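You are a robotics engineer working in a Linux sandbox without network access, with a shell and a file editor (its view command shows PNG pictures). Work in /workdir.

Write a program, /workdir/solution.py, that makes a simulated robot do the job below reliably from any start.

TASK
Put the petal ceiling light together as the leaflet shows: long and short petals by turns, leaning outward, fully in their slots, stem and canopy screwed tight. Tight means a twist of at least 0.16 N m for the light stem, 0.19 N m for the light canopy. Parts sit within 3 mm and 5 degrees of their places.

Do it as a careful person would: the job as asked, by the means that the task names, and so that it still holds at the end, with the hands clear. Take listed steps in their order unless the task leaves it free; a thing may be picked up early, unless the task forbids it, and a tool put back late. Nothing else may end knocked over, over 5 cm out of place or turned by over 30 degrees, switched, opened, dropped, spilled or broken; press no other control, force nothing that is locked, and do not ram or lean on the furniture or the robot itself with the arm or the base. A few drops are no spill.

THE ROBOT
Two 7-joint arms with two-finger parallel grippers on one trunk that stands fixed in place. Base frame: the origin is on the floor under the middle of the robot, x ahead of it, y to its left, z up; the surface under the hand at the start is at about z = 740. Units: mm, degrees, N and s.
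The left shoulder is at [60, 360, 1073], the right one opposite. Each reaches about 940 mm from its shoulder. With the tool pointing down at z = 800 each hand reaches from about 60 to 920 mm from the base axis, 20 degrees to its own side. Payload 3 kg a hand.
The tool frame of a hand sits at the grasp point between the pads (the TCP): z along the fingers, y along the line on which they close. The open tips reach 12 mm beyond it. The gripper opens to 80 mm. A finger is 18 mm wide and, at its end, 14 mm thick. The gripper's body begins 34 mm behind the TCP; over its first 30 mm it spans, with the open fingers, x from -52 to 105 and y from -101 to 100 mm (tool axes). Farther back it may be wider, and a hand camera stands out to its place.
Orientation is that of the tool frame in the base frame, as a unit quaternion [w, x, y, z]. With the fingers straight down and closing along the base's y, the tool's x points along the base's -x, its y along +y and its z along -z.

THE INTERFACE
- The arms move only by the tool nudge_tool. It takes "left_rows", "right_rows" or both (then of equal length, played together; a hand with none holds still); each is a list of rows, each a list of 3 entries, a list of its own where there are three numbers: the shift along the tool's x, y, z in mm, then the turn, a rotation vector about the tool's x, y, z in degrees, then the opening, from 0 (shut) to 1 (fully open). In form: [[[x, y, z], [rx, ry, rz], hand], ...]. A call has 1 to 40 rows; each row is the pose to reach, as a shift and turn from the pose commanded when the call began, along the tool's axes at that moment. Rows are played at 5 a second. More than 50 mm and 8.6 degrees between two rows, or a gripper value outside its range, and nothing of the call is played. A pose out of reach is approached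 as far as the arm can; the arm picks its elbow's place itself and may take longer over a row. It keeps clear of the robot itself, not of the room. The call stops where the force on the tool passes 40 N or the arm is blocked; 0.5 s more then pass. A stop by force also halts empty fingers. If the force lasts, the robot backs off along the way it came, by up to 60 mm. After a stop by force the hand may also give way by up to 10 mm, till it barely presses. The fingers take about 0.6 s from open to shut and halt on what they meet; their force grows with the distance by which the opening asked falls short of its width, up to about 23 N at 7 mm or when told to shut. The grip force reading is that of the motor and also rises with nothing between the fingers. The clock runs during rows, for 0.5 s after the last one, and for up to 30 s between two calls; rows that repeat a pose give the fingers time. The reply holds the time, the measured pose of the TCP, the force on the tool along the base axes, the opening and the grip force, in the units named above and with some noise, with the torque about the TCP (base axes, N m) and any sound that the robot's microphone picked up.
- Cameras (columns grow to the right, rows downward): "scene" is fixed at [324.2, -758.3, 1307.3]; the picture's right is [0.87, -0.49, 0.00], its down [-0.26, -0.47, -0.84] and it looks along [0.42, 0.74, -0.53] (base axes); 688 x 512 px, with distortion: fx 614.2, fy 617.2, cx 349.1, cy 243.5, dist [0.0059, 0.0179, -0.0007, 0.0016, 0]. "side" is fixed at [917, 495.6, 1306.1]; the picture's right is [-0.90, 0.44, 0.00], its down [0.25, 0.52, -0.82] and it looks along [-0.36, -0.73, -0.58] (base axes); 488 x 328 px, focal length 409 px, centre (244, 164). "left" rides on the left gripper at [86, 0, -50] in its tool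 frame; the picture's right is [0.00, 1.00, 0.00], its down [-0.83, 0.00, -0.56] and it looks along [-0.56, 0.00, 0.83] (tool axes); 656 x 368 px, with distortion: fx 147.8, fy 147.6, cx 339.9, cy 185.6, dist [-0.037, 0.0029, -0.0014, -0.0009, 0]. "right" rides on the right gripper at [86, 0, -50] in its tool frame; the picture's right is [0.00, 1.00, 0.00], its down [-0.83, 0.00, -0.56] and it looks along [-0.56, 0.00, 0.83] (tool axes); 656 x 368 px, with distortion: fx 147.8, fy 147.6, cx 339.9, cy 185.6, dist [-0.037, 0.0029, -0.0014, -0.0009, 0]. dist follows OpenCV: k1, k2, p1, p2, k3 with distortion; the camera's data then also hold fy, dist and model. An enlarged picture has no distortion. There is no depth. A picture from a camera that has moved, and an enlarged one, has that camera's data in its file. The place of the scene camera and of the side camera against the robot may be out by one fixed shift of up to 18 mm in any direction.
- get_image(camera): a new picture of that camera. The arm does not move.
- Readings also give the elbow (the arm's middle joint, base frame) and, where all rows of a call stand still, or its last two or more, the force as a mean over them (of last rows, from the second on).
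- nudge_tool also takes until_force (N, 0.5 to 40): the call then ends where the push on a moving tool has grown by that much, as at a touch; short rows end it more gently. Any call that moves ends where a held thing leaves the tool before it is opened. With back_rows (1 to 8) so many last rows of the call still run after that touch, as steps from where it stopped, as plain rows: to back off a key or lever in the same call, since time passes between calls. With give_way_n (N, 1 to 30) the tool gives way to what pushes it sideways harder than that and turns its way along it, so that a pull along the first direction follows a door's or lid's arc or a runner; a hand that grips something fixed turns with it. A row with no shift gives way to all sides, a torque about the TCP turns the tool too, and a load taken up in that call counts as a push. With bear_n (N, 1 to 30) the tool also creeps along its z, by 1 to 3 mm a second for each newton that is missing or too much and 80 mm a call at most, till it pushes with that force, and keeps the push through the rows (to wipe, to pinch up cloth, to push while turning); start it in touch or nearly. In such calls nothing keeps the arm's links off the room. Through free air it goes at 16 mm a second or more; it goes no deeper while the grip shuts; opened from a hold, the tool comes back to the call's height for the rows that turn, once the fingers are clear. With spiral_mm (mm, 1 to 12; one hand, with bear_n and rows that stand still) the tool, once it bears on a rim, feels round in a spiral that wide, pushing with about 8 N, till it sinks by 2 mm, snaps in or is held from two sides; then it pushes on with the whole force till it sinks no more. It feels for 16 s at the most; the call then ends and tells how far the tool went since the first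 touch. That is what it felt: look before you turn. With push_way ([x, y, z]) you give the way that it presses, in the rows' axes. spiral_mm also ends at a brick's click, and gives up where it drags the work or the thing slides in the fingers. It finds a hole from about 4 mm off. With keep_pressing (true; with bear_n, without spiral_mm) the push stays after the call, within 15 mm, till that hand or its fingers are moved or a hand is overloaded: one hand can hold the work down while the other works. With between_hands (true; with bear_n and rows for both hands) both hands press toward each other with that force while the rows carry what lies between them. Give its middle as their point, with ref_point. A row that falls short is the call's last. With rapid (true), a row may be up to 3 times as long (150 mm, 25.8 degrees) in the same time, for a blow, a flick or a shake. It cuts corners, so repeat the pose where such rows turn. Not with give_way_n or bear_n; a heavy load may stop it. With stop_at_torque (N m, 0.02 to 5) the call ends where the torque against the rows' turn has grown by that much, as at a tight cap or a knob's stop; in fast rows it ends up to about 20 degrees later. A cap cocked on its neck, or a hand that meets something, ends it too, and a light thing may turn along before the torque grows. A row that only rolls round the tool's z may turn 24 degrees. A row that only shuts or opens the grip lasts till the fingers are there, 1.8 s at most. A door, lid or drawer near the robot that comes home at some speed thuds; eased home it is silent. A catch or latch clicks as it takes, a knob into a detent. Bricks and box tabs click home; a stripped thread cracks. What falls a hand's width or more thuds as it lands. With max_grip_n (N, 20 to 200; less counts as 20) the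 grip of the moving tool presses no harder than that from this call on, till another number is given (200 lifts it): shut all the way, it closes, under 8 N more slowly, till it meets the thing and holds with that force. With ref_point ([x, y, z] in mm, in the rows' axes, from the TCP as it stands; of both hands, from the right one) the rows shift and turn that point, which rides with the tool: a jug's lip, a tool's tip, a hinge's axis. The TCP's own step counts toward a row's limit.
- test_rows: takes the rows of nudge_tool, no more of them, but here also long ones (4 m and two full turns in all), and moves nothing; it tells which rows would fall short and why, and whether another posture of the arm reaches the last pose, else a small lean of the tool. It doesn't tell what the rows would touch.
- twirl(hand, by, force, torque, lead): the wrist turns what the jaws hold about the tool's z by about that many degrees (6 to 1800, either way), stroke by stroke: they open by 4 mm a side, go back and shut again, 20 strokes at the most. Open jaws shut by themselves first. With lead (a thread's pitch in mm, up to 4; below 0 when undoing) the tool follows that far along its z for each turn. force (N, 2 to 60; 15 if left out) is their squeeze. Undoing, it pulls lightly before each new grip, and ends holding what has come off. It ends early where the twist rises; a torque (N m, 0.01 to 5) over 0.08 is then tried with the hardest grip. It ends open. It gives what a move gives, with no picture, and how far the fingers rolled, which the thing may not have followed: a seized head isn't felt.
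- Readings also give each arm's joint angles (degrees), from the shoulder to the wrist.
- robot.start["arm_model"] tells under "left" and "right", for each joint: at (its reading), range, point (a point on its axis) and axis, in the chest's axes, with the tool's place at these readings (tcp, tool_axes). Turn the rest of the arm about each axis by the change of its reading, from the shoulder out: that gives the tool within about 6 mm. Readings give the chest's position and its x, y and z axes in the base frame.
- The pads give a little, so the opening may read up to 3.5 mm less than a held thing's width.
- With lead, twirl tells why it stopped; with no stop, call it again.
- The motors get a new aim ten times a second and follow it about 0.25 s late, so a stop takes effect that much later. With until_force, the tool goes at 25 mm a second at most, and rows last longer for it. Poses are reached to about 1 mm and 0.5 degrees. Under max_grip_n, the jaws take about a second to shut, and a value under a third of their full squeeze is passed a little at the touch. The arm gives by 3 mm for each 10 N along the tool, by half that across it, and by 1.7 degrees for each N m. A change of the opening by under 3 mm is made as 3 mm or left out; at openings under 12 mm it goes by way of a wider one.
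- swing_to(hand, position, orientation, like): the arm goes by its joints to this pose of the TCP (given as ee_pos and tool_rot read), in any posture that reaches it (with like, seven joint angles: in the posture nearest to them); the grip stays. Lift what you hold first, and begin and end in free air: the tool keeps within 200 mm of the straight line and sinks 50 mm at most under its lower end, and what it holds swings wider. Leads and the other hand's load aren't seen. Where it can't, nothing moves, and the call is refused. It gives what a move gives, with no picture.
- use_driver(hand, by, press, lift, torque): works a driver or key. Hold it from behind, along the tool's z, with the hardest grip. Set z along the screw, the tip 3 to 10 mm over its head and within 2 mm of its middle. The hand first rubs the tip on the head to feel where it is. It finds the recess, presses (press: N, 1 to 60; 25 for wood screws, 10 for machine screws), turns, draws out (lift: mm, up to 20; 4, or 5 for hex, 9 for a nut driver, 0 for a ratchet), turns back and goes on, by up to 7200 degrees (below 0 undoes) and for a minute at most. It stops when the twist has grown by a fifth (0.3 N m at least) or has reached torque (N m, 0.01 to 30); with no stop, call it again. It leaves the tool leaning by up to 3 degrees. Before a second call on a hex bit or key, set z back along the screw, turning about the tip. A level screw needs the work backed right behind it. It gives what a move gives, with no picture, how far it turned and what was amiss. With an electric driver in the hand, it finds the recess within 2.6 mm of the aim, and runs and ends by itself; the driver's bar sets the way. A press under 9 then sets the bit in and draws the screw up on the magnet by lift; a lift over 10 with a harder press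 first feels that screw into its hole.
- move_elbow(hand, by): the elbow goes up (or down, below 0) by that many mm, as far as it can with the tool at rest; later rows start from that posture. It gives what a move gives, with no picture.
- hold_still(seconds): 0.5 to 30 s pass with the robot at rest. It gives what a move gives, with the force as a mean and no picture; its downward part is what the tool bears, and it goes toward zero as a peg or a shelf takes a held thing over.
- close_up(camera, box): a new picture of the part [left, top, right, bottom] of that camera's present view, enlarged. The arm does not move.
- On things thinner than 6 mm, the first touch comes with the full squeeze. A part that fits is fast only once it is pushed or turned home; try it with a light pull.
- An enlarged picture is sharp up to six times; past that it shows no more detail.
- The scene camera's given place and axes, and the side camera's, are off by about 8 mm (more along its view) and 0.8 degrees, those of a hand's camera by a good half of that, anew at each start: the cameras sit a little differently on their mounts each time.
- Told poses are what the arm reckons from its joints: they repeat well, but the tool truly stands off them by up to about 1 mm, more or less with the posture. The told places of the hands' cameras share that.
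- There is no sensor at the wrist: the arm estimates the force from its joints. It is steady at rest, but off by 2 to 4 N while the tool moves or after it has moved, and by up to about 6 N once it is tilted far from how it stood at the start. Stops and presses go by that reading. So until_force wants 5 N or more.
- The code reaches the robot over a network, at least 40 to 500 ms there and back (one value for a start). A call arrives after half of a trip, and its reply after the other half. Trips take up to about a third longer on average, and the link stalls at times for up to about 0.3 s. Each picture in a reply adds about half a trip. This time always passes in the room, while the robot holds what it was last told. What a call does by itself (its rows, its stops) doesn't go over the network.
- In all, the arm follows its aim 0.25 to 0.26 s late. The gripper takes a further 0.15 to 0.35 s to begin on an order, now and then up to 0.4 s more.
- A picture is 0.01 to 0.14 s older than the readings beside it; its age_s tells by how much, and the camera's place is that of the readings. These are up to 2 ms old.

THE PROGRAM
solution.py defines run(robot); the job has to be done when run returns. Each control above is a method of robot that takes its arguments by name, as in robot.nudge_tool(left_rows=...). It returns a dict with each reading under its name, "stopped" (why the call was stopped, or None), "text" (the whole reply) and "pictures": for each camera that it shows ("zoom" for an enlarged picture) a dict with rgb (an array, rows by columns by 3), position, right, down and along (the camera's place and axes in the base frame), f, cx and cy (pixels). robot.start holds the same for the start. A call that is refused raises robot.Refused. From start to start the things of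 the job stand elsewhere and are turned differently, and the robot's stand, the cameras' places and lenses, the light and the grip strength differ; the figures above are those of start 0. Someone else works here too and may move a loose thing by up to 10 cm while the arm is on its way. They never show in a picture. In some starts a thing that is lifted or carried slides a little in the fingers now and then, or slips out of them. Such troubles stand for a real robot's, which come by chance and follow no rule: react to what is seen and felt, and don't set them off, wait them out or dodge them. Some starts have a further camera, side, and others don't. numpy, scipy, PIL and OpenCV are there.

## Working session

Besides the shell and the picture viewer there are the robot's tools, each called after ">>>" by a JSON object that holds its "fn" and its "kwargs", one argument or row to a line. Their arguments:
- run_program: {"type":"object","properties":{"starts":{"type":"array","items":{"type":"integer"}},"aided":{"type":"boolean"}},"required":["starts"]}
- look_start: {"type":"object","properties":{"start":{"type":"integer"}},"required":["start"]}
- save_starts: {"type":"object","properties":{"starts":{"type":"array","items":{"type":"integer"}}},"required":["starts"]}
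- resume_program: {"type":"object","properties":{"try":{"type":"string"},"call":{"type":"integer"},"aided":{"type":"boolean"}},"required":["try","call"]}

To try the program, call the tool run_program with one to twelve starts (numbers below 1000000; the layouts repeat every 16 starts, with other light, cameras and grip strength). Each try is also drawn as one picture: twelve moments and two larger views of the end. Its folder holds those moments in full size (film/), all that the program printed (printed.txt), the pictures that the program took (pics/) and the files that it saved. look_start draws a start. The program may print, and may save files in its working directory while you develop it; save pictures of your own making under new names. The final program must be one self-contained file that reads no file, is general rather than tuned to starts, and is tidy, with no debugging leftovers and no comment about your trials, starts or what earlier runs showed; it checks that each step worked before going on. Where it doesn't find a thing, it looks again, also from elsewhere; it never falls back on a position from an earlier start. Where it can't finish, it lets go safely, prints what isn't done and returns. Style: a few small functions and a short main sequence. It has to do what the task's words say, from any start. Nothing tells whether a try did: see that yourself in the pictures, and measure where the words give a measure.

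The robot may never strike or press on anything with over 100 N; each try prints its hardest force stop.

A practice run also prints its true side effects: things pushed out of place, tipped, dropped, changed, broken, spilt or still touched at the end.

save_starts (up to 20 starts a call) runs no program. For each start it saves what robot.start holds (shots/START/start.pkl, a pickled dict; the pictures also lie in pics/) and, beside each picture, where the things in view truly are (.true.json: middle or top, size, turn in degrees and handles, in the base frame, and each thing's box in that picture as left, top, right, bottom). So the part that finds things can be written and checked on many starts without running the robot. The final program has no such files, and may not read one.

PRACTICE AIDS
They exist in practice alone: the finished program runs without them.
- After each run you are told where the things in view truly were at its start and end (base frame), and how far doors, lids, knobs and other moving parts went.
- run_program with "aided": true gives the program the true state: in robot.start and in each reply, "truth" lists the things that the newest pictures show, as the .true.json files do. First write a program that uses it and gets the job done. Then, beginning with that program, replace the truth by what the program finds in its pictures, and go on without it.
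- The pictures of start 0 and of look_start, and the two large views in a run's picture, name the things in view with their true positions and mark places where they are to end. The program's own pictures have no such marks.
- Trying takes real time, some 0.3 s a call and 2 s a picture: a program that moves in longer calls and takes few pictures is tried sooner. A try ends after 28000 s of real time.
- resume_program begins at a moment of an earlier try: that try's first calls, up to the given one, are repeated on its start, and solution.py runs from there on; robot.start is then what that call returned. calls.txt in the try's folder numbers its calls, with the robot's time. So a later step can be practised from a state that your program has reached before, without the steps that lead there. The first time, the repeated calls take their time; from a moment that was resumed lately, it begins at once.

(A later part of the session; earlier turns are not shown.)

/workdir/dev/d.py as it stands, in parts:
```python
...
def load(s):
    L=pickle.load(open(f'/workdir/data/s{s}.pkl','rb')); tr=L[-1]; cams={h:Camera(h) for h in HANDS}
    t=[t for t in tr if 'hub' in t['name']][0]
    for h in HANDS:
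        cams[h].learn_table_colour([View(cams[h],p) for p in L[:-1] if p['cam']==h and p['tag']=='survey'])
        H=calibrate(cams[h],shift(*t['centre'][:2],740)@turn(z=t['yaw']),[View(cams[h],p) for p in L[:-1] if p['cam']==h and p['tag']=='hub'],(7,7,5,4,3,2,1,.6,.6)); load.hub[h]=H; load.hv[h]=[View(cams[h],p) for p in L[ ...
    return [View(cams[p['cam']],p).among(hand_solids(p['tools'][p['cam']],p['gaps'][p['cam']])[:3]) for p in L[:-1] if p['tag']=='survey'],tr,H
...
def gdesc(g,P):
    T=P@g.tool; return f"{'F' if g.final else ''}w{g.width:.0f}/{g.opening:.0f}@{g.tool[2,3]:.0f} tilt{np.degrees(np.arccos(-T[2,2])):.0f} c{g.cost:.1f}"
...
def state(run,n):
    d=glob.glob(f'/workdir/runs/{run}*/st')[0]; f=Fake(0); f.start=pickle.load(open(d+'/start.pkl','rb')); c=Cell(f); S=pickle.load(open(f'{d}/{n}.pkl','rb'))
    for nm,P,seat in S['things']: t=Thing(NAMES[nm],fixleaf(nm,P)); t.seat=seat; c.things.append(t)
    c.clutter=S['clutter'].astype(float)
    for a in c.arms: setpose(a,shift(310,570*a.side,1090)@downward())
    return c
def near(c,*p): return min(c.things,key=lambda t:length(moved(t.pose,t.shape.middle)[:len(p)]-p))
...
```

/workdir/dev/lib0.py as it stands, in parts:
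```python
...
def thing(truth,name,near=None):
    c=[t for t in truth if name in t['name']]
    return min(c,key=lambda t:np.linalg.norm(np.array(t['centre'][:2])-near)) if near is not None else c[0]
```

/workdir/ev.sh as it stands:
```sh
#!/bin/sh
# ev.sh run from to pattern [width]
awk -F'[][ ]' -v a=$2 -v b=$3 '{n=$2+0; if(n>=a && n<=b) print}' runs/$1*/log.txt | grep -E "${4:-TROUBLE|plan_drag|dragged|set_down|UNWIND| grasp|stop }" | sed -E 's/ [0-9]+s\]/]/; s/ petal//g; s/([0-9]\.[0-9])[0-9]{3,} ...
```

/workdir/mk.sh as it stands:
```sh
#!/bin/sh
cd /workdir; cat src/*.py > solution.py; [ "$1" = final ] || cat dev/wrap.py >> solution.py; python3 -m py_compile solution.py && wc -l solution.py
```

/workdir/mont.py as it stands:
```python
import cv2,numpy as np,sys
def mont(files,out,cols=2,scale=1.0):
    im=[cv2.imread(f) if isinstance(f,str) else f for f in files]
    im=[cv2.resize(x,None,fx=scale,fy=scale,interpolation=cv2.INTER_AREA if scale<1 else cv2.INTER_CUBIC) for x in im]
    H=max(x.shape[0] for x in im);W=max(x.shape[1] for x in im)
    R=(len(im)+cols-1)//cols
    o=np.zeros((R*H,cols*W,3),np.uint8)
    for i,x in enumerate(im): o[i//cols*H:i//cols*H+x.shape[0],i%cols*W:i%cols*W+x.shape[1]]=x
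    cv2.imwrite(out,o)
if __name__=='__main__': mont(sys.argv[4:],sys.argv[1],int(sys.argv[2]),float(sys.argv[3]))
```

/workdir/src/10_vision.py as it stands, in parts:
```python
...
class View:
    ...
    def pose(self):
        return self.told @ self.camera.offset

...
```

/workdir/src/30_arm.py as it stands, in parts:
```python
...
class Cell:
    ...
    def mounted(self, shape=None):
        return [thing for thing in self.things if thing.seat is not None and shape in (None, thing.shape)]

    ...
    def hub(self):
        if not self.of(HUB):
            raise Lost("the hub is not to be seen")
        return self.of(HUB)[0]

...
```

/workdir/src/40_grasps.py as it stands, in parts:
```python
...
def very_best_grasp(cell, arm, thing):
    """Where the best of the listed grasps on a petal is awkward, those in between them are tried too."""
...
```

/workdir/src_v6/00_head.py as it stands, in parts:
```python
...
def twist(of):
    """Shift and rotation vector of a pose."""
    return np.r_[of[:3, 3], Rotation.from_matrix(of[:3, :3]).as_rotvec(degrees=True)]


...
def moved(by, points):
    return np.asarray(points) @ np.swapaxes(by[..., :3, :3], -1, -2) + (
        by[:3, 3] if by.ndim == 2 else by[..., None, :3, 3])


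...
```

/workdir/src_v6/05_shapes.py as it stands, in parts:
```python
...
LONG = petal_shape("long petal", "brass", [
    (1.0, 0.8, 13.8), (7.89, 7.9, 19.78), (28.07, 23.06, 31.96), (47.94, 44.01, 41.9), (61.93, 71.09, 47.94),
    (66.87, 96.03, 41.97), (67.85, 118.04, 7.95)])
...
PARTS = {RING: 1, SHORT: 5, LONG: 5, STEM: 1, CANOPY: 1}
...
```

>>> {"fn": "run_program", "kwargs": {
  "starts": [4096,5010,6004,7014,8008,9001,10011,11005]
}}

```text
start 4096: the program ran to its end; ended at 2190 s after 994 calls; force stops 0; side effects: none; picture: runs/040_start4096/film.png
truly, at the start (base frame, mm): ceiling light hub middle [644.0, -115.0, 772.0], turned 76.0 degrees; long brass petal middle [551.0, -275.0, 746.0], turned -162.0 degrees; long brass petal middle [578.0, -435.0, 813.0], turned -83.0 degrees; long brass petal middle [721.0, -270.0, 746.0], turned 125.0 degrees; long brass petal middle [701.0, -420.0, 813.0], turned -83.0 degrees; long brass petal middle [763.0, -412.0, 813.0], turned -83.0 degrees; short copper petal middle [798.0, 116.0, 751.0], turned 39.0 degrees; short copper petal middle [747.0, 22.0, 797.0], turned 90.0 degrees; short copper petal middle [702.0, 171.0, 746.0], turned -155.0 degrees; short copper petal middle [655.0, 119.0, 746.0], turned 151.0 degrees; short copper petal middle [503.0, -10.0, 746.0], turned -78.0 degrees; opal light ring middle [482.0, -194.0, 755.0], turned 76.0 degrees; light stem middle [790.0, -180.0, 817.0], turned 90.0 degrees; light canopy middle [790.0, -260.0, 766.0], turned 90.0 degrees; miniature lamp middle [635.0, 175.0, 757.0], turned -94.0 degrees; miniature yellow cushion middle [565.0, 275.0, 753.0], turned -91.0 degrees
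truly, at the end (base frame, mm): ceiling light hub middle [647.0, -113.0, 772.0], turned 64.0 degrees; long brass petal middle [572.0, -102.0, 818.0], turned 172.0 degrees; long brass petal middle [715.0, -78.0, 818.0], turned 28.0 degrees; long brass petal middle [613.0, -181.0, 818.0], turned -116.0 degrees; long brass petal middle [634.0, -38.0, 818.0], turned 100.0 degrees; long brass petal middle [701.0, -167.0, 818.0], turned -44.0 degrees; short copper petal middle [712.0, -122.0, 801.0], turned -8.0 degrees; short copper petal middle [677.0, -54.0, 801.0], turned 64.0 degrees; short copper petal middle [589.0, -144.0, 801.0], turned -152.0 degrees; short copper petal middle [658.0, -178.0, 801.0], turned -80.0 degrees; short copper petal middle [600.0, -67.0, 801.0], turned 136.0 degrees; opal light ring middle [647.0, -112.0, 781.0], turned 127.0 degrees; light stem middle [647.0, -113.0, 865.0], turned 177.0 degrees; light canopy middle [647.0, -113.0, 944.0], turned 41.0 degrees

start 5010: the program ran to its end; ended at 2354 s after 1034 calls; force stops 0; side effects: none; picture: runs/040_start5010/film.png
truly, at the start (base frame, mm): ceiling light hub middle [590.0, -123.0, 772.0], turned 21.0 degrees; long brass petal middle [460.0, -277.0, 756.0], turned 115.0 degrees; long brass petal middle [599.0, -461.0, 748.0], turned -135.0 degrees; long brass petal middle [706.0, -303.0, 746.0], turned -172.0 degrees; long brass petal middle [775.0, -396.0, 813.0], turned -85.0 degrees; long brass petal middle [837.0, -390.0, 813.0], turned -85.0 degrees; short copper petal middle [779.0, 24.0, 797.0], turned 85.0 degrees; short copper petal middle [690.0, -103.0, 746.0], turned -67.0 degrees; short copper petal middle [656.0, 35.0, 797.0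], turned 85.0 degrees; short copper petal middle [594.0, 40.0, 797.0], turned 85.0 degrees; short copper petal middle [478.0, 72.0, 746.0], turned -106.0 degrees; opal light ring middle [833.0, -111.0, 763.0], turned 92.0 degrees; light stem middle [836.0, -191.0, 817.0], turned 92.0 degrees; light canopy middle [840.0, -258.0, 766.0], turned -156.0 degrees; miniature lamp middle [685.0, 175.0, 757.0], turned -94.0 degrees; miniature yellow cushion middle [615.0, 275.0, 753.0], turned -91.0 degrees
truly, at the end (base frame, mm): ceiling light hub middle [590.0, -126.0, 772.0], turned 11.0 degrees; long brass petal middle [642.0, -71.0, 818.0], turned 47.0 degrees; long brass petal middle [580.0, -202.0, 818.0], turned -97.0 degrees; long brass petal middle [515.0, -140.0, 818.0], turned -169.0 degrees; long brass petal middle [658.0, -159.0, 818.0], turned -25.0 degrees; long brass petal middle [553.0, -59.0, 818.0], turned 119.0 degrees; short copper petal middle [544.0, -174.0, 801.0], turned -133.0 degrees; short copper petal middle [530.0, -98.0, 801.0], turned 155.0 degrees; short copper petal middle [598.0, -61.0, 801.0], turned 83.0 degrees; short copper petal middle [622.0, -184.0, 801.0], turned -61.0 degrees; short copper petal middle [654.0, -114.0, 801.0], turned 11.0 degrees; opal light ring middle [590.0, -126.0, 781.0], turned -101.0 degrees; light stem middle [590.0, -126.0, 865.0], turned 12.0 degrees; light canopy middle [590.0, -126.0, 944.0], turned 180.0 degrees

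start 6004: the program ran to its end; ended at 2452 s after 1141 calls; force stops 0; side effects: none; picture: runs/040_start6004/film.png
truly, at the start (base frame, mm): ceiling light hub middle [516.0, -128.0, 772.0], turned 106.0 degrees; long brass petal middle [384.0, -315.0, 746.0], turned -52.0 degrees; long brass petal middle [623.0, -392.0, 813.0], turned -90.0 degrees; long brass petal middle [669.0, -240.0, 756.0], turned 100.0 degrees; long brass petal middle [747.0, -392.0, 813.0], turned -90.0 degrees; long brass petal middle [809.0, -392.0, 813.0], turned -90.0 degrees; short copper petal middle [833.0, 104.0, 748.0], turned 109.0 degrees; short copper petal middle [661.0, -81.0, 746.0], turned -12.0 degrees; short copper petal middle [685.0, 22.0, 797.0], turned 90.0 degrees; short copper petal middle [623.0, 22.0, 797.0], turned 90.0 degrees; short copper petal middle [398.0, 52.0, 746.0], turned -83.0 degrees; opal light ring middle [671.0, -134.0, 755.0], turned -17.0 degrees; light stem middle [795.0, -163.0, 817.0], turned 90.0 degrees; light canopy middle [795.0, -243.0, 766.0], turned 90.0 degrees; miniature lamp middle [635.0, 175.0, 757.0], turned -94.0 degrees; miniature plant middle [705.0, 165.0, 764.0], turned -83.0 degrees
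truly, at the end (base frame, mm): ceiling light hub middle [514.0, -133.0, 772.0], turned 93.0 degrees; long brass petal middle [443.0, -160.0, 818.0], turned -159.0 degrees; long brass petal middle [555.0, -69.0, 818.0], turned 57.0 degrees; long brass petal middle [465.0, -74.0, 818.0], turned 129.0 degrees; long brass petal middle [587.0, -152.0, 818.0], turned -15.0 degrees; long brass petal middle [518.0, -209.0, 818.0], turned -87.0 degrees; short copper petal middle [510.0, -67.0, 801.0], turned 93.0 degrees; short copper petal middle [575.0, -109.0, 801.0], turned 21.0 degrees; short copper petal middle [478.0, -188.0, 801.0], turned -123.0 degrees; short copper petal middle [450.0, -116.0, 801.0], turned 165.0 degrees; short copper petal middle [556.0, -184.0, 801.0], turned -51.0 degrees; opal light ring middle [513.0, -132.0, 781.0], turned -12.0 degrees; light stem middle [514.0, -133.0, 865.0], turned 11.0 degrees; light canopy middle [514.0, -133.0, 944.0], turned 97.0 degrees

start 7014: the program ran to its end; ended at 4070 s after 1399 calls; force stops 2, the hardest at 40 N; side effects: none; picture: runs/040_start7014/film.png
truly, at the start (base frame, mm): ceiling light hub middle [361.0, -302.0, 772.0], turned -71.0 degrees; long brass petal middle [472.0, -326.0, 753.0], turned -107.0 degrees; long brass petal middle [515.0, -267.0, 813.0], turned -75.0 degrees; long brass petal middle [575.0, -251.0, 813.0], turned -75.0 degrees; long brass petal middle [635.0, -432.0, 746.0], turned -50.0 degrees; long brass petal middle [695.0, -220.0, 813.0], turned -75.0 degrees; short copper petal middle [735.0, 119.0, 797.0], turned 93.0 degrees; short copper petal middle [673.0, 115.0, 797.0], turned 93.0 degrees; short copper petal middle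 [611.0, 111.0, 797.0], turned 93.0 degrees; short copper petal middle [549.0, 107.0, 797.0], turned 93.0 degrees; short copper petal middle [547.0, -38.0, 746.0], turned -24.0 degrees; opal light ring middle [690.0, -15.0, 755.0], turned 144.0 degrees; light stem middle [785.0, -102.0, 817.0], turned 91.0 degrees; light canopy middle [797.0, -175.0, 766.0], turned -175.0 degrees; copper petal block middle [611.0, 114.0, 751.0], turned 93.0 degrees; miniature lamp middle [635.0, 275.0, 757.0], turned -94.0 degrees
truly, at the end (base frame, mm): ceiling light hub middle [360.0, -299.0, 772.0], turned -76.0 degrees; long brass petal middle [458.0, -323.0, 750.0], turned -108.0 degrees; long brass petal middle [427.0, -261.0, 818.0], turned 32.0 degrees; long brass petal middle [342.0, -225.0, 818.0], turned 104.0 degrees; long brass petal middle [284.0, -293.0, 818.0], turned 176.0 degrees; long brass petal middle [418.0, -348.0, 818.0], turned -40.0 degrees; short copper petal middle [304.0, -333.0, 801.0], turned -148.0 degrees; short copper petal middle [385.0, -237.0, 801.0], turned 68.0 degrees; short copper petal middle [309.0, -256.0, 801.0], turned 140.0 degrees; short copper petal middle [375.0, -363.0, 801.0], turned -76.0 degrees; short copper petal middle [426.0, -304.0, 801.0], turned -4.0 degrees; opal light ring middle [360.0, -299.0, 781.0], turned 139.0 degrees; light stem middle [785.0, -102.0, 817.0], turned 91.0 degrees; light canopy middle [797.0, -175.0, 766.0], turned -175.0 degrees; miniature orange cushion middle [555.0, 450.0, 753.0], turned -92.0 degrees
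Not done: long petal, stem, canopy - no grasp is free on the long petal

start 8008: the program ran to its end; ended at 2069 s after 906 calls; force stops 0; side effects: none; picture: runs/040_start8008/film.png
truly, at the start (base frame, mm): ceiling light hub middle [578.0, -37.0, 772.0], turned -71.0 degrees; long brass petal middle [595.0, -325.0, 747.0], turned -145.0 degrees; long brass petal middle [570.0, -274.0, 813.0], turned -84.0 degrees; long brass petal middle [631.0, -267.0, 813.0], turned -84.0 degrees; long brass petal middle [800.0, -410.0, 746.0], turned -12.0 degrees; long brass petal middle [755.0, -254.0, 813.0], turned -84.0 degrees; short copper petal middle [809.0, 172.0, 797.0], turned 90.0 degrees; short copper petal middle [675.0, 65.0, 746.0], turned 31.0 degrees; short copper petal middle [685.0, 172.0, 797.0], turned 90.0 degrees; short copper petal middle [623.0, 172.0, 797.0], turned 90.0 degrees; short copper petal middle [453.0, 137.0, 746.0], turned -93.0 degrees; opal light ring middle [696.0, -101.0, 755.0], turned 12.0 degrees; light stem middle [790.0, -30.0, 817.0], turned 90.0 degrees; light canopy middle [790.0, -110.0, 766.0], turned 90.0 degrees; brass petal block middle [631.0, -259.0, 751.0], turned -84.0 degrees; miniature lamp middle [635.0, 325.0, 757.0], turned -94.0 degrees
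truly, at the end (base frame, mm): ceiling light hub middle [577.0, -31.0, 772.0], turned -85.0 degrees; long brass petal middle [503.0, -14.0, 818.0], turned 167.0 degrees; long brass petal middle [570.0, 45.0, 818.0], turned 95.0 degrees; long brass petal middle [628.0, -88.0, 818.0], turned -49.0 degrees; long brass petal middle [647.0, -1.0, 818.0], turned 23.0 degrees; long brass petal middle [538.0, -96.0, 818.0], turned -121.0 degrees; short copper petal middle [534.0, 19.0, 801.0], turned 131.0 degrees; short copper petal middle [583.0, -97.0, 801.0], turned -85.0 degrees; short copper petal middle [517.0, -57.0, 801.0], turned -157.0 degrees; short copper petal middle [611.0, 25.0, 801.0], turned 59.0 degrees; short copper petal middle [642.0, -46.0, 801.0], turned -13.0 degrees; opal light ring middle [577.0, -31.0, 781.0], turned -106.0 degrees; light stem middle [577.0, -31.0, 865.0], turned -158.0 degrees; light canopy middle [577.0, -31.0, 944.0], turned 83.0 degrees; miniature orange cushion middle [555.0, 500.0, 753.0], turned -92.0 degrees; miniature yellow cushion middle [565.0, 425.0, 753.0], turned -91.0 degrees

start 9001: the program ran to its end; ended at 2609 s after 1173 calls; force stops 0; side effects: none; picture: runs/040_start9001/film.png
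truly, at the start (base frame, mm): ceiling light hub middle [555.0, -32.0, 772.0], turned 11.0 degrees; long brass petal middle [414.0, -184.0, 746.0], turned 121.0 degrees; long brass petal middle [623.0, -192.0, 813.0], turned -90.0 degrees; long brass petal middle [659.0, -46.0, 748.0], turned -110.0 degrees; long brass petal middle [747.0, -192.0, 813.0], turned -90.0 degrees; long brass petal middle [733.0, -341.0, 746.0], turned -131.0 degrees; short copper petal middle [855.0, 322.0, 746.0], turned 176.0 degrees; short copper petal middle [723.0, 211.0, 797.0], turned 92.0 degrees; short copper petal middle [651.0, 112.0, 746.0], turned -45.0 degrees; short copper petal middle [552.0, 94.0, 746.0], turned -26.0 degrees; short copper petal middle [456.0, 155.0, 746.0], turned -124.0 degrees; opal light ring middle [517.0, 323.0, 755.0], turned 55.0 degrees; light stem middle [790.0, 20.0, 817.0], turned 90.0 degrees; light canopy middle [774.0, -79.0, 766.0], turned 177.0 degrees; miniature lamp middle [635.0, 375.0, 757.0], turned -94.0 degrees; miniature plant middle [705.0, 365.0, 764.0], turned -83.0 degrees
truly, at the end (base frame, mm): ceiling light hub middle [557.0, -32.0, 772.0], turned -1.0 degrees; long brass petal middle [620.0, 11.0, 818.0], turned 35.0 degrees; long brass petal middle [536.0, 42.0, 818.0], turned 107.0 degrees; long brass petal middle [618.0, -78.0, 818.0], turned -37.0 degrees; long brass petal middle [481.0, -30.0, 818.0], turned 179.0 degrees; long brass petal middle [532.0, -104.0, 818.0], turned -109.0 degrees; short copper petal middle [505.0, 9.0, 801.0], turned 143.0 degrees; short copper petal middle [503.0, -69.0, 801.0], turned -145.0 degrees; short copper petal middle [623.0, -33.0, 801.0], turned -1.0 degrees; short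 copper petal middle [576.0, -95.0, 801.0], turned -73.0 degrees; short copper petal middle [579.0, 31.0, 801.0], turned 71.0 degrees; opal light ring middle [558.0, -32.0, 781.0], turned -7.0 degrees; light stem middle [557.0, -32.0, 865.0], turned 154.0 degrees; light canopy middle [557.0, -32.0, 944.0], turned 8.0 degrees; miniature orange cushion middle [555.0, 550.0, 753.0], turned -92.0 degrees; miniature yellow cushion middle [565.0, 475.0, 753.0], turned -91.0 degrees

start 10011: the program ran to its end; ended at 2335 s after 1052 calls; force stops 0; side effects: none; picture: runs/040_start10011/film.png
truly, at the start (base frame, mm): ceiling light hub middle [537.0, -43.0, 772.0], turned 169.0 degrees; long brass petal middle [407.0, -125.0, 746.0], turned 108.0 degrees; long brass petal middle [623.0, -242.0, 813.0], turned -90.0 degrees; long brass petal middle [685.0, -242.0, 813.0], turned -90.0 degrees; long brass petal middle [747.0, -242.0, 813.0], turned -90.0 degrees; long brass petal middle [809.0, -242.0, 813.0], turned -90.0 degrees; short copper petal middle [816.0, 281.0, 748.0], turned 126.0 degrees; short copper petal middle [747.0, 172.0, 797.0], turned 90.0 degrees; short copper petal middle [700.0, 281.0, 751.0], turned 85.0 degrees; short copper petal middle [583.0, 235.0, 748.0], turned 41.0 degrees; short copper petal middle [440.0, 176.0, 748.0], turned -118.0 degrees; opal light ring middle [651.0, -78.0, 755.0], turned -115.0 degrees; light stem middle [753.0, -25.0, 817.0], turned 93.0 degrees; light canopy middle [757.0, -105.0, 766.0], turned 93.0 degrees; miniature lamp middle [635.0, 325.0, 757.0], turned -94.0 degrees; miniature yellow cushion middle [565.0, 425.0, 753.0], turned -91.0 degrees
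truly, at the end (base frame, mm): ceiling light hub middle [539.0, -44.0, 772.0], turned 159.0 degrees; long brass petal middle [491.0, -104.0, 818.0], turned -129.0 degrees; long brass petal middle [580.0, -109.0, 818.0], turned -57.0 degrees; long brass petal middle [543.0, 32.0, 818.0], turned 87.0 degrees; long brass petal middle [613.0, -25.0, 818.0], turned 15.0 degrees; long brass petal middle [468.0, -17.0, 818.0], turned 159.0 degrees; short copper petal middle [535.0, -110.0, 801.0], turned -93.0 degrees; short copper petal middle [581.0, 7.0, 801.0], turned 51.0 degrees; short copper petal middle [601.0, -68.0, 801.0], turned -21.0 degrees; short copper petal middle [503.0, 11.0, 801.0], turned 123.0 degrees; short copper petal middle [475.0, -61.0, 801.0], turned -165.0 degrees; opal light ring middle [540.0, -44.0, 781.0], turned -87.0 degrees; light stem middle [539.0, -44.0, 865.0], turned -80.0 degrees; light canopy middle [539.0, -44.0, 944.0], turned 85.0 degrees; miniature orange cushion middle [555.0, 500.0, 753.0], turned -92.0 degrees; miniature yellow cushion middle [565.0, 425.0, 753.0], turned -91.0 degrees

start 11005: the program ran to its end; ended at 2264 s after 1020 calls; force stops 1, the hardest at 41 N; side effects: none; picture: runs/040_start11005/film.png
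truly, at the start (base frame, mm): ceiling light hub middle [508.0, -98.0, 772.0], turned -177.0 degrees; long brass petal middle [611.0, -507.0, 760.0], turned -41.0 degrees; long brass petal middle [636.0, -199.0, 746.0], turned -146.0 degrees; long brass petal middle [691.0, -392.0, 813.0], turned -68.0 degrees; long brass petal middle [749.0, -369.0, 813.0], turned -68.0 degrees; long brass petal middle [806.0, -346.0, 813.0], turned -68.0 degrees; short copper petal middle [859.0, 72.0, 797.0], turned 90.0 degrees; short copper petal middle [861.0, 175.0, 746.0], turned 64.0 degrees; short copper petal middle [735.0, 72.0, 797.0], turned 90.0 degrees; short copper petal middle [624.0, -20.0, 746.0], turned -30.0 degrees; short copper petal middle [578.0, 72.0, 753.0], turned 147.0 degrees; opal light ring middle [586.0, 186.0, 755.0], turned -58.0 degrees; light stem middle [783.0, -149.0, 817.0], turned 86.0 degrees; light canopy middle [778.0, -229.0, 766.0], turned 86.0 degrees; brass petal block middle [688.0, -384.0, 751.0], turned -68.0 degrees; miniature lamp middle [685.0, 225.0, 757.0], turned -94.0 degrees
truly, at the end (base frame, mm): ceiling light hub middle [510.0, -95.0, 772.0], turned 174.0 degrees; long brass petal middle [527.0, -170.0, 818.0], turned -78.0 degrees; long brass petal middle [586.0, -103.0, 818.0], turned -6.0 degrees; long brass petal middle [541.0, -26.0, 818.0], turned 66.0 degrees; long brass petal middle [454.0, -44.0, 818.0], turned 138.0 degrees; long brass petal middle [445.0, -134.0, 818.0], turned -150.0 degrees; short copper petal middle [560.0, -139.0, 801.0], turned -42.0 degrees; short copper petal middle [497.0, -31.0, 801.0], turned 102.0 degrees; short copper petal middle [483.0, -156.0, 801.0], turned -114.0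 degrees; short copper petal middle [445.0, -89.0, 801.0], turned 174.0 degrees; short copper petal middle [568.0, -63.0, 801.0], turned 30.0 degrees; opal light ring middle [511.0, -96.0, 781.0], turned -79.0 degrees; light stem middle [510.0, -95.0, 865.0], turned 174.0 degrees; light canopy middle [510.0, -95.0, 944.0], turned 135.0 degrees
```

```bash
cd /workdir && ls runs/040_start7014 && head -c 600 runs/040_start7014/calls.txt; echo; grep -n -i "stop\|force" runs/040_start7014/calls.txt | grep -v "until_force\|twirl" | cut -c1-260 | head -20; grep -n -i "stop\|force" runs/040_start11005/calls.txt | grep -v "until_force\|twirl" | cut -c1-260 | head; for r in runs/0*_start{22,38,54,70,134,150}; do [ -d $r ] && echo $r $(tail -1 $r/printed.txt | cut -c1-300); done
```

```text
calls.txt
film
film.png
pics
printed.txt
solution.py
1 3.3 s nudge_tool
2 6.5 s nudge_tool
3 7.8 s move_elbow
4 10.1 s nudge_tool
5 10.2 s close_up
6 12.8 s nudge_tool
7 13.0 s close_up
8 15.3 s nudge_tool
9 15.5 s close_up
10 18.1 s nudge_tool
11 18.2 s close_up
12 20.6 s nudge_tool
13 20.7 s close_up
14 23.3 s nudge_tool
15 23.4 s close_up
16 26.0 s nudge_tool
17 26.2 s close_up
18 28.8 s nudge_tool
19 28.9 s close_up
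20 31.3 s nudge_tool
21 31.4 s close_up
22 34.6 s nudge_tool
23 37.4 s nudge_tool
24 40.3 s nudge_tool
25 43.2 s nudge_tool
26 43.3 s close_up
27 45.9 s nudge_tool
28 46.1 s close_up
29 48.4 s nudge_tool
30 48.6 s close_up
31 51.
runs/004_start22 short left [-342.3 741.6 -125.6] 0]]
runs/024_start22 calls 1636 t3531 cpu2174 mem371 [1, 5, 4, 0, 0] ['566:left arm has no clear way', '593:right arm has no clear way', '751:long petal is not seen after it was drag', '1004:canopy is not in right hand', '1024:right arm has no clear way', '1416:canopy is not in left hand', '1463:canopy is not where it w
runs/025_start22 calls 11 t44 cpu3 mem97 [0, 0, 0, 0, 0] ['11:left arm has no clear way']
runs/026_start22 calls 15 t56 cpu4 mem97 [0, 0, 0, 0, 0] ['15:left arm has no clear way']
runs/031_start22 calls 32 t58 cpu3 mem100 [0, 0, 0, 0, 0] []
runs/032_start22 calls 21 t51 cpu2 mem100 [0, 0, 0, 0, 0] []
runs/033_start22 calls 40 t111 cpu4 mem100 [0, 0, 0, 0, 0] []
runs/018_start38 calls 350 t693 cpu88 mem777 [0, 0, 0, 0, 0] ['60:the right arm has no clear way', '118:the right arm has no clear way', '176:the right arm has no clear way', '234:the right arm has no clear way', '292:the right arm has no clear way', '350:the right arm has no clear way']
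runs/020_start38 calls 478 t1218 cpu172 mem356 [1, 1, 0] ['302:the canopy cannot be looked at', '327:the canopy cannot be looked at', '352:the canopy cannot be looked at', '374:the canopy cannot be looked at', '400:the canopy cannot be looked at', '426:the canopy cannot be looked at', '452:the canopy cannot be looke
runs/023_start54 calls 918 t1818 cpu321 mem368 [1, 5, 4, 0, 0] ['330:short petal is not in right hand', '696:right arm was stopped: stopped in row 2 ', '815:no grasp is free on long petal', '902:nudge_tool was refused: row 1 steps fart', '904:nudge_tool was refused: row 1 steps fart', '906:nudge_tool was refused: ro
runs/027_start70 calls 1061 t2417 cpu423 mem444 [1, 5, 5, 1, 1] ['655:long petal is not in right hand', '737:left arm has no clear way']
runs/030_start134 calls 1018 t2298 cpu456 mem377 [1, 5, 5, 1, 1] ['672:left arm has no clear way']
runs/034_start150 calls 1108 elb25 t2545 cpu499 mem491 [1, 5, 5, 1, 1] ['654:long petal is not where it was', '782:left arm falls short']
```

View /workdir/runs/040_start7014/film.png

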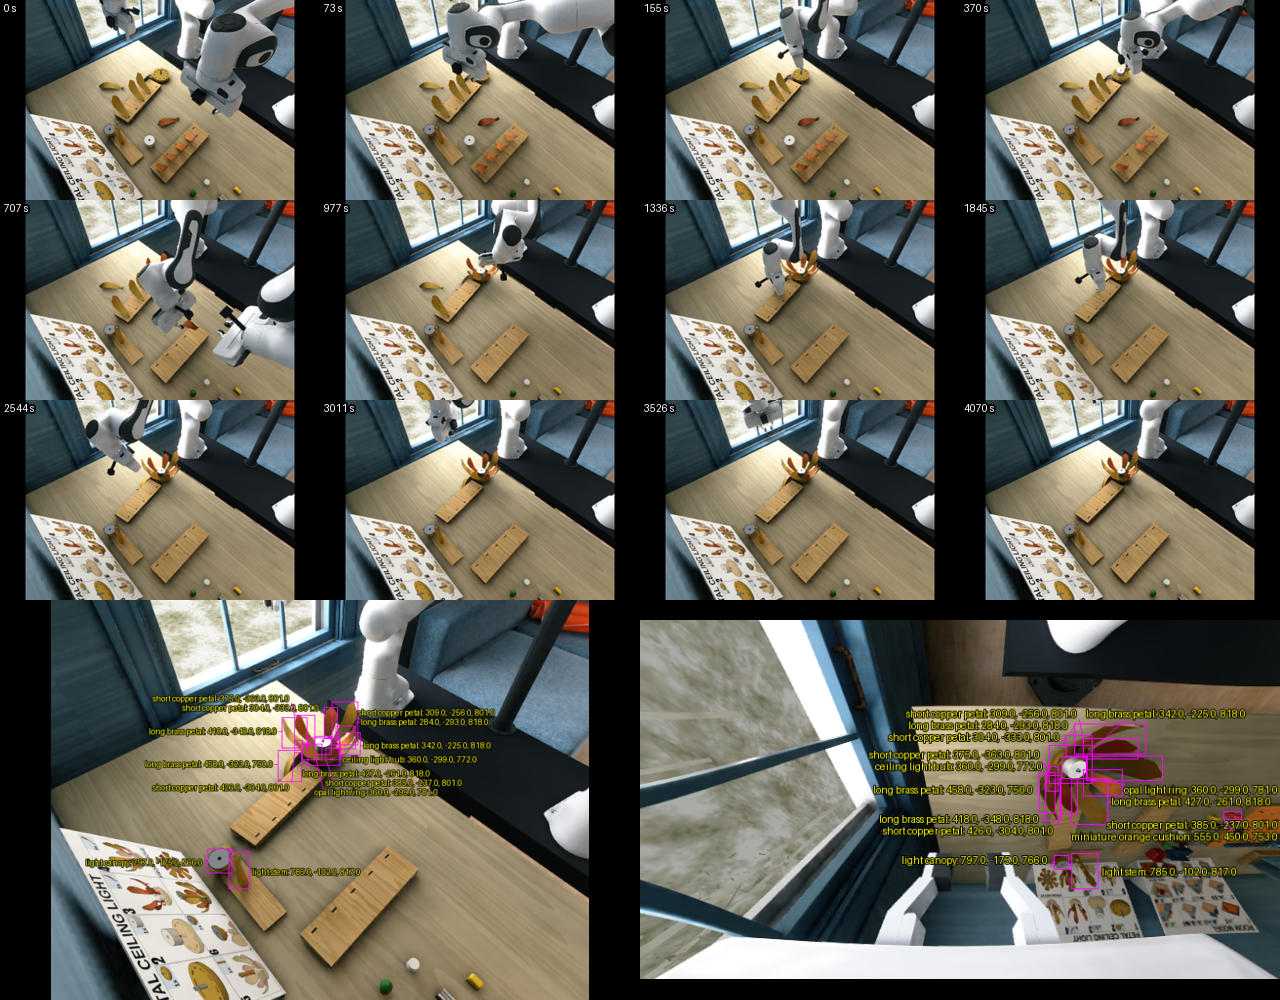

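```bash
cd /workdir && for r in 034_start150 030_start134 027_start70; do echo "== $r"; ./ev.sh $r 0 1200 'TROUBLE|chose|plan_drag|dragged|grasp|set_down|note|stop ' 170 | grep -A6 -E "chose .* long\[4[4-9]" | head -24; done; ls runs/040_start7014/pics | head -8; ls runs/040_start7014/pics | wc -l
```

```text
== 034_start150
[623] chose mount long[472 -324 753] right
[634] plan_drag right long[472 -325 753] inf [0.47, 0.86, -0.2] [-9.3 -34.8] open 80.0 at [527.2 -306. 750. ] [0. -0.2 -1. ] swing 2.0
[654] TROUBLE Lost the long is not where it was
[695] chose mount long[458 -346 749] right
[705] plan_drag right long[459 -347 748] inf [0.73, -0.52, -0.44] [20.8 -12. ] open 0.0 at [516.2 -335. 748.5] [-0.2 -0.1 -1. ] swing 0.0
[725] dragged [16.7 -8.3 -2.9] [31. 7. -1.] s0.88 T[-0.8 -1.7 0.6]
[727] chose mount long[476 -355 745] right
[731] grasp w13/25@-15 tilt0 c1.1 5.8
[782] TROUBLE Trouble the left arm falls short
[782] set_down long[351 -359 881]
[792] chose mount long[580 -60 766] left
[798] grasp w13/25@-10 tilt12 c0.6 4.9
[876] chose mount stem[784 -101 818] right
== 030_start134
[560] chose mount long[472 -325 752] right
[568] plan_drag right long[472 -325 753] inf [0.47, 0.86, -0.21] [25.5 -25.5] open 80.0 at [526.9 -305.8 750.3] [0. -0. -1.] swing 0.0
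[584] dragged [20.2 -4.4 -4.8] [-27. -9. -7.] s0.87 T[-0.1 -0.9 0.1]
[584] chose mount long[492 -329 748] right
[588] plan_drag right long[492 -329 748] inf [0.74, 0.51, -0.44] [-7.2 -27. ] open 0.0 at [574.5 -310. 742. ] [0. 0. -1.] swing -7.0
[606] dragged [-5.7 -3.3 0. ] [0. 0. -2.] s0.89 T[-0.4 -1.4 -0.3]
[608] chose mount long[486 -333 748] right
[612] plan_drag right long[487 -333 748] inf [0.74, 0.52, -0.44] [46.8 -27. ] open 0.0 at [544.3 -324.4 748. ] [-0.1 -0. -1. ] swing 0.0
[630] dragged [36.5 -24.1 -1.8] [-31. -4. 6.] s0.97 T[-0.1 -1.4 -0.2]
[632] chose mount long[523 -357 746] right
[636] grasp w13/25@-15 tilt0 c1.1 5.2
[672] TROUBLE Lost the left arm has no clear way
[672] set_down long[560 -196 1089]
== 027_start70
[568] chose mount long[471 -327 752] right
[576] plan_drag right long[471 -327 753] inf [0.46, 0.86, -0.2] [31.2 -18. ] open 80.0 at [525.7 -308. 750. ] [0. -0. -1.] swing -0.0
[595] dragged [23.9 2.3 -3.4] [-19. -7. -6.] s0.95 T[1.3 0.7 0.8]
[595] chose mount long[495 -325 749] right
[599] plan_drag right long[495 -325 750] inf [0.67, 0.64, -0.37] [20.8 12. ] open 0.0 at [559.2 -328.8 742. ] [-0.1 -0. -1. ] swing 7.0
[614] dragged [-0.2 1.6 -0.3] [-1. -0. 3.] s0.94 T[1.2 1.1 0.8]
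[616] chose mount long[495 -323 749] right
[620] plan_drag right long[495 -323 749] inf [0.68, 0.62, -0.38] [52.2 -14. ] open 0.0 at [551.4 -308.9 748. ] [-0.1 -0. -1. ] swing -0.0
[638] dragged [43.1 -13.2 -3.6] [-37. -9. 3.] s0.98 T[2. 0.3 0.5]
[640] chose mount long[538 -336 745] right
[644] grasp w13/21@-15 tilt0 c1.4 6.1
[655] stop nudge_tool ['right_rows'] row 7 (right hand): the held thing left the tool; the commanded pose is now the measured one
[655] TROUBLE Lost the long is not in the right hand
000_left.json
000_left.png
000_right.json
000_right.png
000_scene.json
000_scene.png
000_side.json
000_side.png
666
```

```bash
cd /workdir && cat > dev/t41.py <<'EOF'
import sys,glob,json,numpy as np
d=glob.glob(f'/workdir/runs/{sys.argv[1]}*')[0]; L=[l.split() for l in open(d+'/calls.txt')]; calls=[l for l in L if 'close_up' in l]
F=sorted(glob.glob(d+'/pics/*_zoom.json'),key=lambda f:int(f.split('/')[-1].split('_')[0]))
print(len(calls),len(F))
last=0;out=[]
for c,f in zip(calls,F):
    if int(sys.argv[2])<=int(c[0])<=int(sys.argv[3]):
        p=json.load(open(f)); P=np.array(p['position']); a=np.array(p['along']); hit=P+a*(760-P[2])/a[2]
        out.append(f"{c[0]}@{float(c[1]):.0f}s#{f.split('/')[-1].split('_')[0]}:{P.round().astype(int).tolist()}>{hit[:2].round().astype(int).tolist()}".replace(' ',''))
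print(' '.join(out))
EOF
python3 dev/t41.py 040_start7014 380 1000
```

```text
329 329
381@709s#429:[632,202,1085]>[565,120] 383@711s#431:[591,148,1050]>[529,77] 385@713s#433:[587,131,1033]>[530,66] 397@733s#445:[584,115,1018]>[531,53] 403@748s#452:[647,-98,940]>[2037,1769] 407@754s#456:[471,-410,1006]>[1296,1478] 409@756s#458:[513,-436,956]>[1156,1047] 411@758s#460:[489,-363,944]>[1111,1069] 413@760s#462:[488,-344,934]>[1074,975] 422@777s#471:[487,-322,922]>[1073,960] 426@786s#476:[458,-328,993]>[444,-372] 427@786s#477:[458,-328,994]>[444,-372] 429@788s#479:[458,-326,967]>[443,-363] 430@788s#480:[458,-326,967]>[443,-363] 437@795s#487:[452,-325,964]>[438,-363] 438@796s#488:[452,-325,964]>[439,-363] 447@810s#497:[416,-315,1006]>[463,-271] 450@815s#500:[548,-422,920]>[316,-189] 451@816s#501:[548,-422,920]>[316,-190] 453@832s#504:[615,-364,985]>[430,-180] 456@837s#507:[445,-312,1015]>[594,-225] 459@841s#510:[447,-338,977]>[588,-277] 467@855s#518:[445,-331,1073]>[647,-247] 470@861s#521:[503,-309,979]>[406,-194] 471@862s#522:[503,-309,979]>[406,-194] 473@863s#524:[502,-308,953]>[416,-205] 474@864s#525:[502,-308,952]>[416,-205] 482@872s#533:[496,-311,950]>[412,-211] 483@872s#534:[496,-311,950]>[412,-210] 492@886s#544:[555,-296,991]>[297,-226] 495@891s#547:[424,-436,950]>[422,-42] 496@891s#548:[424,-436,950]>[422,-42] 498@905s#550:[614,-383,986]>[544,-129] 501@910s#553:[709,-217,986]>[457,-286] 506@920s#558:[481,-328,952]>[693,-251] 513@934s#566:[493,-317,1048]>[808,-202] 519@947s#572:[422,-173,954]>[212,-252] 520@948s#573:[422,-173,954]>[212,-252] 522@950s#575:[421,-170,928]>[240,-239] 523@950s#576:[421,-170,928]>[240,-239] 524@950s#577:[421,-170,928]>[240,-239] 532@958s#585:[424,-178,924]>[244,-243] 533@959s#586:[424,-178,924]>[244,-242] 534@959s#587:[424,-178,924]>[243,-243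] 543@973s#596:[511,-280,952]>[134,-179] 546@977s#600:[428,-82,950]>[230,-426] 547@978s#601:[429,-82,950]>[230,-426] 551@996s#605:[784,-221,1015]>[613,-223] 554@1000s#608:[744,-393,943]>[645,-28] 559@1009s#613:[627,-292,977]>[768,-230] 567@1024s#621:[625,-286,1072]>[822,-199] 570@1029s#625:[404,-438,977]>[481,-313] 571@1029s#626:[404,-438,977]>[480,-313] 573@1031s#628:[403,-436,952]>[471,-325] 574@1032s#629:[403,-436,952]>[471,-325] 582@1040s#637:[397,-432,948]>[464,-323] 583@1041s#638:[397,-432,948]>[464,-323] 592@1054s#647:[416,-355,1038]>[467,-305] 595@1059s#650:[513,-499,952]>[314,-160] 596@1064s#651:[513,-499,952]>[315,-161] 598@1076s#653:[700,-497,949]>[609,-407] 601@1080s#656:[551,-587,879]>[673,-375] 606@1090s#662:[603,-393,874]>[654,-453] 614@1104s#670:[603,-394,950]>[687,-493] 617@1111s#673:[496,-198,889]>[648,419] 622@1122s#678:[693,49,953]>[-1245,-2418] 624@1124s#680:[652,85,908]>[-849,-1839] 626@1125s#682:[656,9,898]>[-575,-1539] 629@1128s#685:[651,-9,887]>[-466,-1441] 639@1143s#696:[647,-30,876]>[-383,-1331] 643@1155s#700:[250,-352,1014]>[267,-332] 644@1156s#701:[250,-352,1014]>[267,-332] 646@1158s#703:[249,-352,986]>[262,-335] 647@1158s#704:[249,-351,986]>[262,-334] 649@1159s#706:[248,-348,986]>[263,-337] 650@1160s#707:[248,-348,985]>[263,-337] 657@1167s#714:[257,-350,984]>[270,-335] 658@1167s#715:[257,-350,984]>[270,-335] 667@1180s#724:[290,-314,1039]>[272,-246] 670@1186s#727:[440,-216,951]>[98,-411] 671@1186s#728:[440,-216,951]>[98,-411] 679@1210s#737:[465,-323,972]>[512,-349] 683@1219s#741:[564,-481,886]>[434,-258] 686@1254s#744:[619,-347,883]>[537,-331] 697@1273s#756:[624,-415,927]>[456,-319] 699@1276s#758:[506,-524,885]>[506,-268] 703@1289s#762:[566,-482,886]>[436,-257] 705@1292s#764:[653,-329,886]>[397,-331] 708@1326s#767:[621,-346,884]>[539,-330] 721@1350s#781:[589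,-419,926]>[423,-324] 723@1354s#783:[471,-528,884]>[472,-268] 727@1363s#787:[566,-482,886]>[436,-259] 729@1366s#789:[654,-332,885]>[398,-331] 732@1400s#792:[622,-346,884]>[540,-330] 742@1423s#803:[588,-428,926]>[422,-333] 744@1426s#805:[469,-536,885]>[471,-277] 748@1438s#809:[566,-484,886]>[438,-262] 750@1441s#811:[655,-332,885]>[398,-331] 757@1486s#819:[476,-393,878]>[538,-350] 768@1507s#830:[493,-340,972]>[538,-313] 773@1514s#835:[590,-487,884]>[462,-265] 783@1542s#845:[486,-336,975]>[439,-310] 786@1548s#848:[522,-161,946]>[423,-528] 791@1579s#854:[600,-334,896]>[510,-356] 802@1599s#865:[482,-336,973]>[430,-320] 805@1604s#868:[517,-164,946]>[418,-532] 814@1630s#877:[557,-482,885]>[428,-259] 816@1633s#879:[644,-330,885]>[385,-330] 819@1666s#883:[606,-336,853]>[497,-360] 828@1683s#892:[602,-361,925]>[415,-311] 831@1687s#895:[517,-496,885]>[449,-248] 840@1716s#904:[505,-196,932]>[454,-389] 844@1722s#908:[480,-332,977]>[432,-305] 848@1753s#913:[598,-330,890]>[497,-354] 858@1774s#923:[499,-199,931]>[449,-391] 861@1779s#926:[477,-334,978]>[423,-320] 871@1806s#936:[556,-484,881]>[436,-272] 873@1810s#938:[644,-331,881]>[394,-331] 876@1843s#941:[614,-349,881]>[533,-334] 888@1865s#954:[645,-416,922]>[483,-323] 891@1870s#957:[482,-517,879]>[545,-278] 901@1898s#967:[483,-333,968]>[432,-320] 904@1903s#970:[516,-161,941]>[418,-522] 910@1943s#977:[608,-366,909]>[624,-310] 921@1965s#988:[499,-202,982]>[435,-450] 924@1970s#991:[334,-299,922]>[514,-347] 932@1998s#999:[560,-482,880]>[436,-268] 934@2001s#1001:[648,-331,880]>[399,-330] 937@2035s#1004:[616,-347,882]>[537,-327] 945@2049s#1013:[617,-393,950]>[504,-328] 948@2054s#1016:[497,-520,879]>[560,-281] 957@2081s#1025:[486,-331,969]>[436,-318] 960@2088s#1028:[475,-153,940]>[476,-529] 965@2125s#1033:[602,-330,889]>[503,-354] 976@2144s#1044:[480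,-335,968]>[429,-322] 979@2150s#1047:[514,-162,941]>[419,-523] 988@2176s#1057:[558,-484,880]>[435,-268] 990@2180s#1059:[645,-332,880]>[397,-331] 993@2214s#1062:[614,-346,881]>[536,-328]
```

```bash
cd /workdir && P=runs/040_start7014/pics; python3 mont.py v/m.png 4 0.5 $P/741_zoom.png $P/744_zoom.png $P/756_zoom.png $P/758_zoom.png $P/767_zoom.png $P/781_zoom.png $P/803_zoom.png $P/819_zoom.png $P/830_zoom.png $P/845_zoom.png $P/892_zoom.png $P/954_zoom.png; ls $P | sed -n '400,412p'; sed -n '679,790p' runs/040_start7014/calls.txt | awk '{printf "%s:%s:%s ", $1,$2,substr($4,1,1)}'
```

```text
401_zoom.png
404_zoom.json
404_zoom.png
408_zoom.json
408_zoom.png
413_zoom.json
413_zoom.png
419_zoom.json
419_zoom.png
422_zoom.json
422_zoom.png
427_zoom.json
427_zoom.png
679:1210.2:c 680:1213.3:n 681:1216.2:n 682:1218.8:n 683:1219.0:c 684:1250.7:n 685:1254.0:n 686:1254.2:c 687:1255.7:n 688:1256.6:n 689:1257.4:n 690:1260.7:n 691:1262.3:n 692:1264.8:n 693:1267.6:n 694:1269.9:n 695:1270.7:n 696:1272.8:n 697:1273.0:c 698:1276.3:n 699:1276.5:c 700:1280.0:n 701:1281.1:n 702:1288.7:n 703:1288.9:c 704:1291.8:n 705:1292.0:c 706:1323.5:n 707:1325.7:n 708:1325.8:c 709:1327.5:n 710:1328.4:n 711:1329.2:n 712:1332.5:n 713:1334.2:n 714:1336.0:n 715:1338.3:n 716:1340.3:n 717:1341.2:n 718:1344.3:n 719:1347.2:n 720:1350.0:n 721:1350.2:c 722:1353.3:n 723:1353.5:c 724:1355.5:n 725:1356.6:n 726:1363.1:n 727:1363.3:c 728:1366.3:n 729:1366.4:c 730:1398.0:n 731:1400.1:n 732:1400.2:c 733:1401.9:n 734:1405.2:n 735:1406.8:n 736:1409.1:n 737:1411.6:n 738:1413.8:n 739:1417.1:n 740:1419.9:n 741:1422.8:n 742:1423.0:c 743:1426.1:n 744:1426.3:c 745:1428.5:n 746:1429.8:n 747:1437.4:n 748:1437.5:c 749:1440.5:n 750:1440.7:c 751:1472.0:n 752:1475.3:n 753:1478.3:n 754:1481.5:n 755:1482.7:m 756:1485.5:n 757:1485.7:c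 758:1487.3:n 759:1488.2:n 760:1489.0:n 761:1492.3:n 762:1494.5:n 763:1496.6:n 764:1498.6:n 765:1500.9:n 766:1503.8:n 767:1506.5:n 768:1506.6:c 769:1509.4:n 770:1510.6:m 771:1513.0:n 772:1514.2:m 773:1514.3:c 774:1516.2:n 775:1517.4:n 776:1524.5:n 777:1527.3:n 778:1528.7:m 779:1532.2:n 780:1535.5:n 781:1538.7:n 782:1542.0:n 783:1542.1:c 784:1545.1:n 785:1547.8:n 786:1547.9:c 787:1572.6:n 788:1575.2:n 789:1577.8:n 790:1578.9:m 
```

View /workdir/v/m.png

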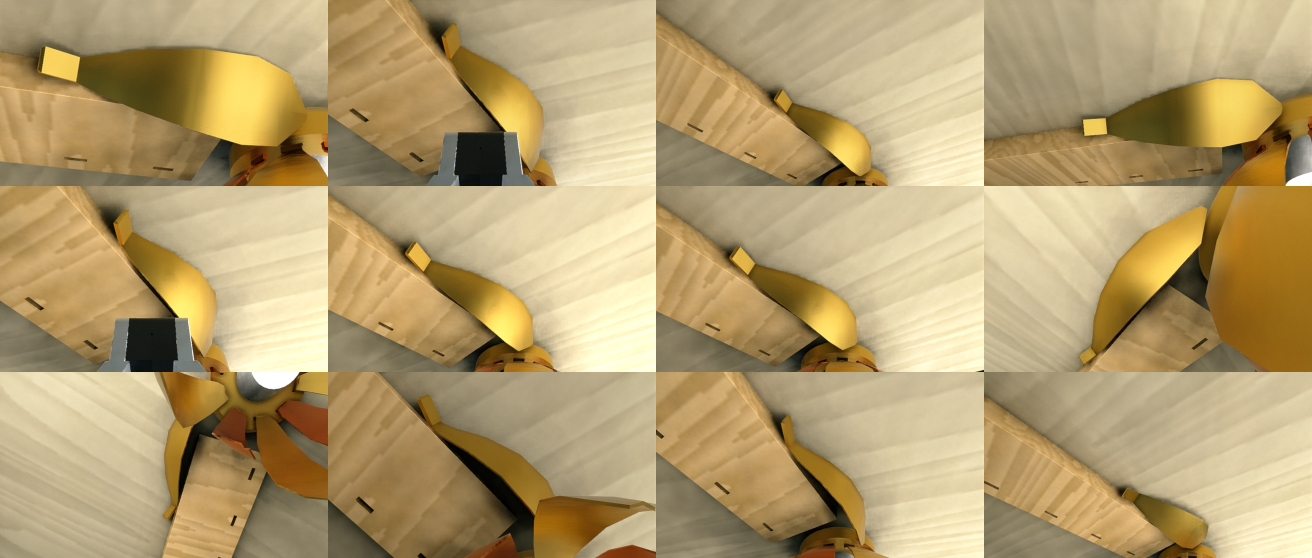

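```bash
cd /workdir && ./mk.sh >/dev/null; cd dev && cat > t42.py <<'EOF'
from d import *
run=sys.argv[1]
N=sorted(int(f.split('/')[-1][:-4]) for f in glob.glob(f'/workdir/runs/{run}/st/[0-9]*.pkl'))
for n in N:
    cell=state(run,n); thing=near(cell,472,-325)
    if thing.shape is not LONG or thing.seat is not None: break
    t=time.time(); c,g=very_best_grasp(cell,cell.arms[0],thing)
    print(n,[len(cell.mounted(s)) for s in PARTS],moved(thing.pose,thing.shape.middle).round(),round(c,1),g and gdesc(g,thing.pose),[round(twist(cell.hub.pose@t.seat)[5]) for t in cell.mounted(LONG)],round(time.time()-t),flush=True)
EOF
python3 t42.py 034_start150
```

```text
97 [0, 0, 0, 0, 0] [ 472. -324.  753.] inf None [] 5
137 [1, 0, 0, 0, 0] [ 472. -324.  753.] inf None [] 4
185 [1, 1, 0, 0, 0] [ 472. -324.  753.] inf None [] 3
231 [1, 2, 0, 0, 0] [ 472. -324.  753.] inf None [] 3
281 [1, 3, 0, 0, 0] [ 472. -324.  753.] inf None [] 4
333 [1, 4, 0, 0, 0] [ 472. -324.  753.] inf None [] 4
407 [1, 5, 0, 0, 0] [ 472. -324.  753.] inf None [] 4
450 [1, 5, 1, 0, 0] [ 472. -324.  753.] inf None [37] 4
498 [1, 5, 2, 0, 0] [ 472. -324.  753.] inf None [109, 37] 4
545 [1, 5, 2, 0, 0] [ 472. -324.  753.] inf None [110, 38] 3
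550 [1, 5, 3, 0, 0] [ 472. -324.  753.] inf None [-35, 109, 37] 3
623 [1, 5, 4, 0, 0] [ 472. -324.  753.] inf None [-179, -35, 109, 37] 3
695 [1, 5, 4, 0, 0] [ 458. -346.  749.] inf None [-179, -35, 109, 37] 4
727 [1, 5, 4, 0, 0] [ 476. -355.  745.] 5.9 w13/25@-15 tilt1 c1.1 [-179, -35, 109, 37] 0
```

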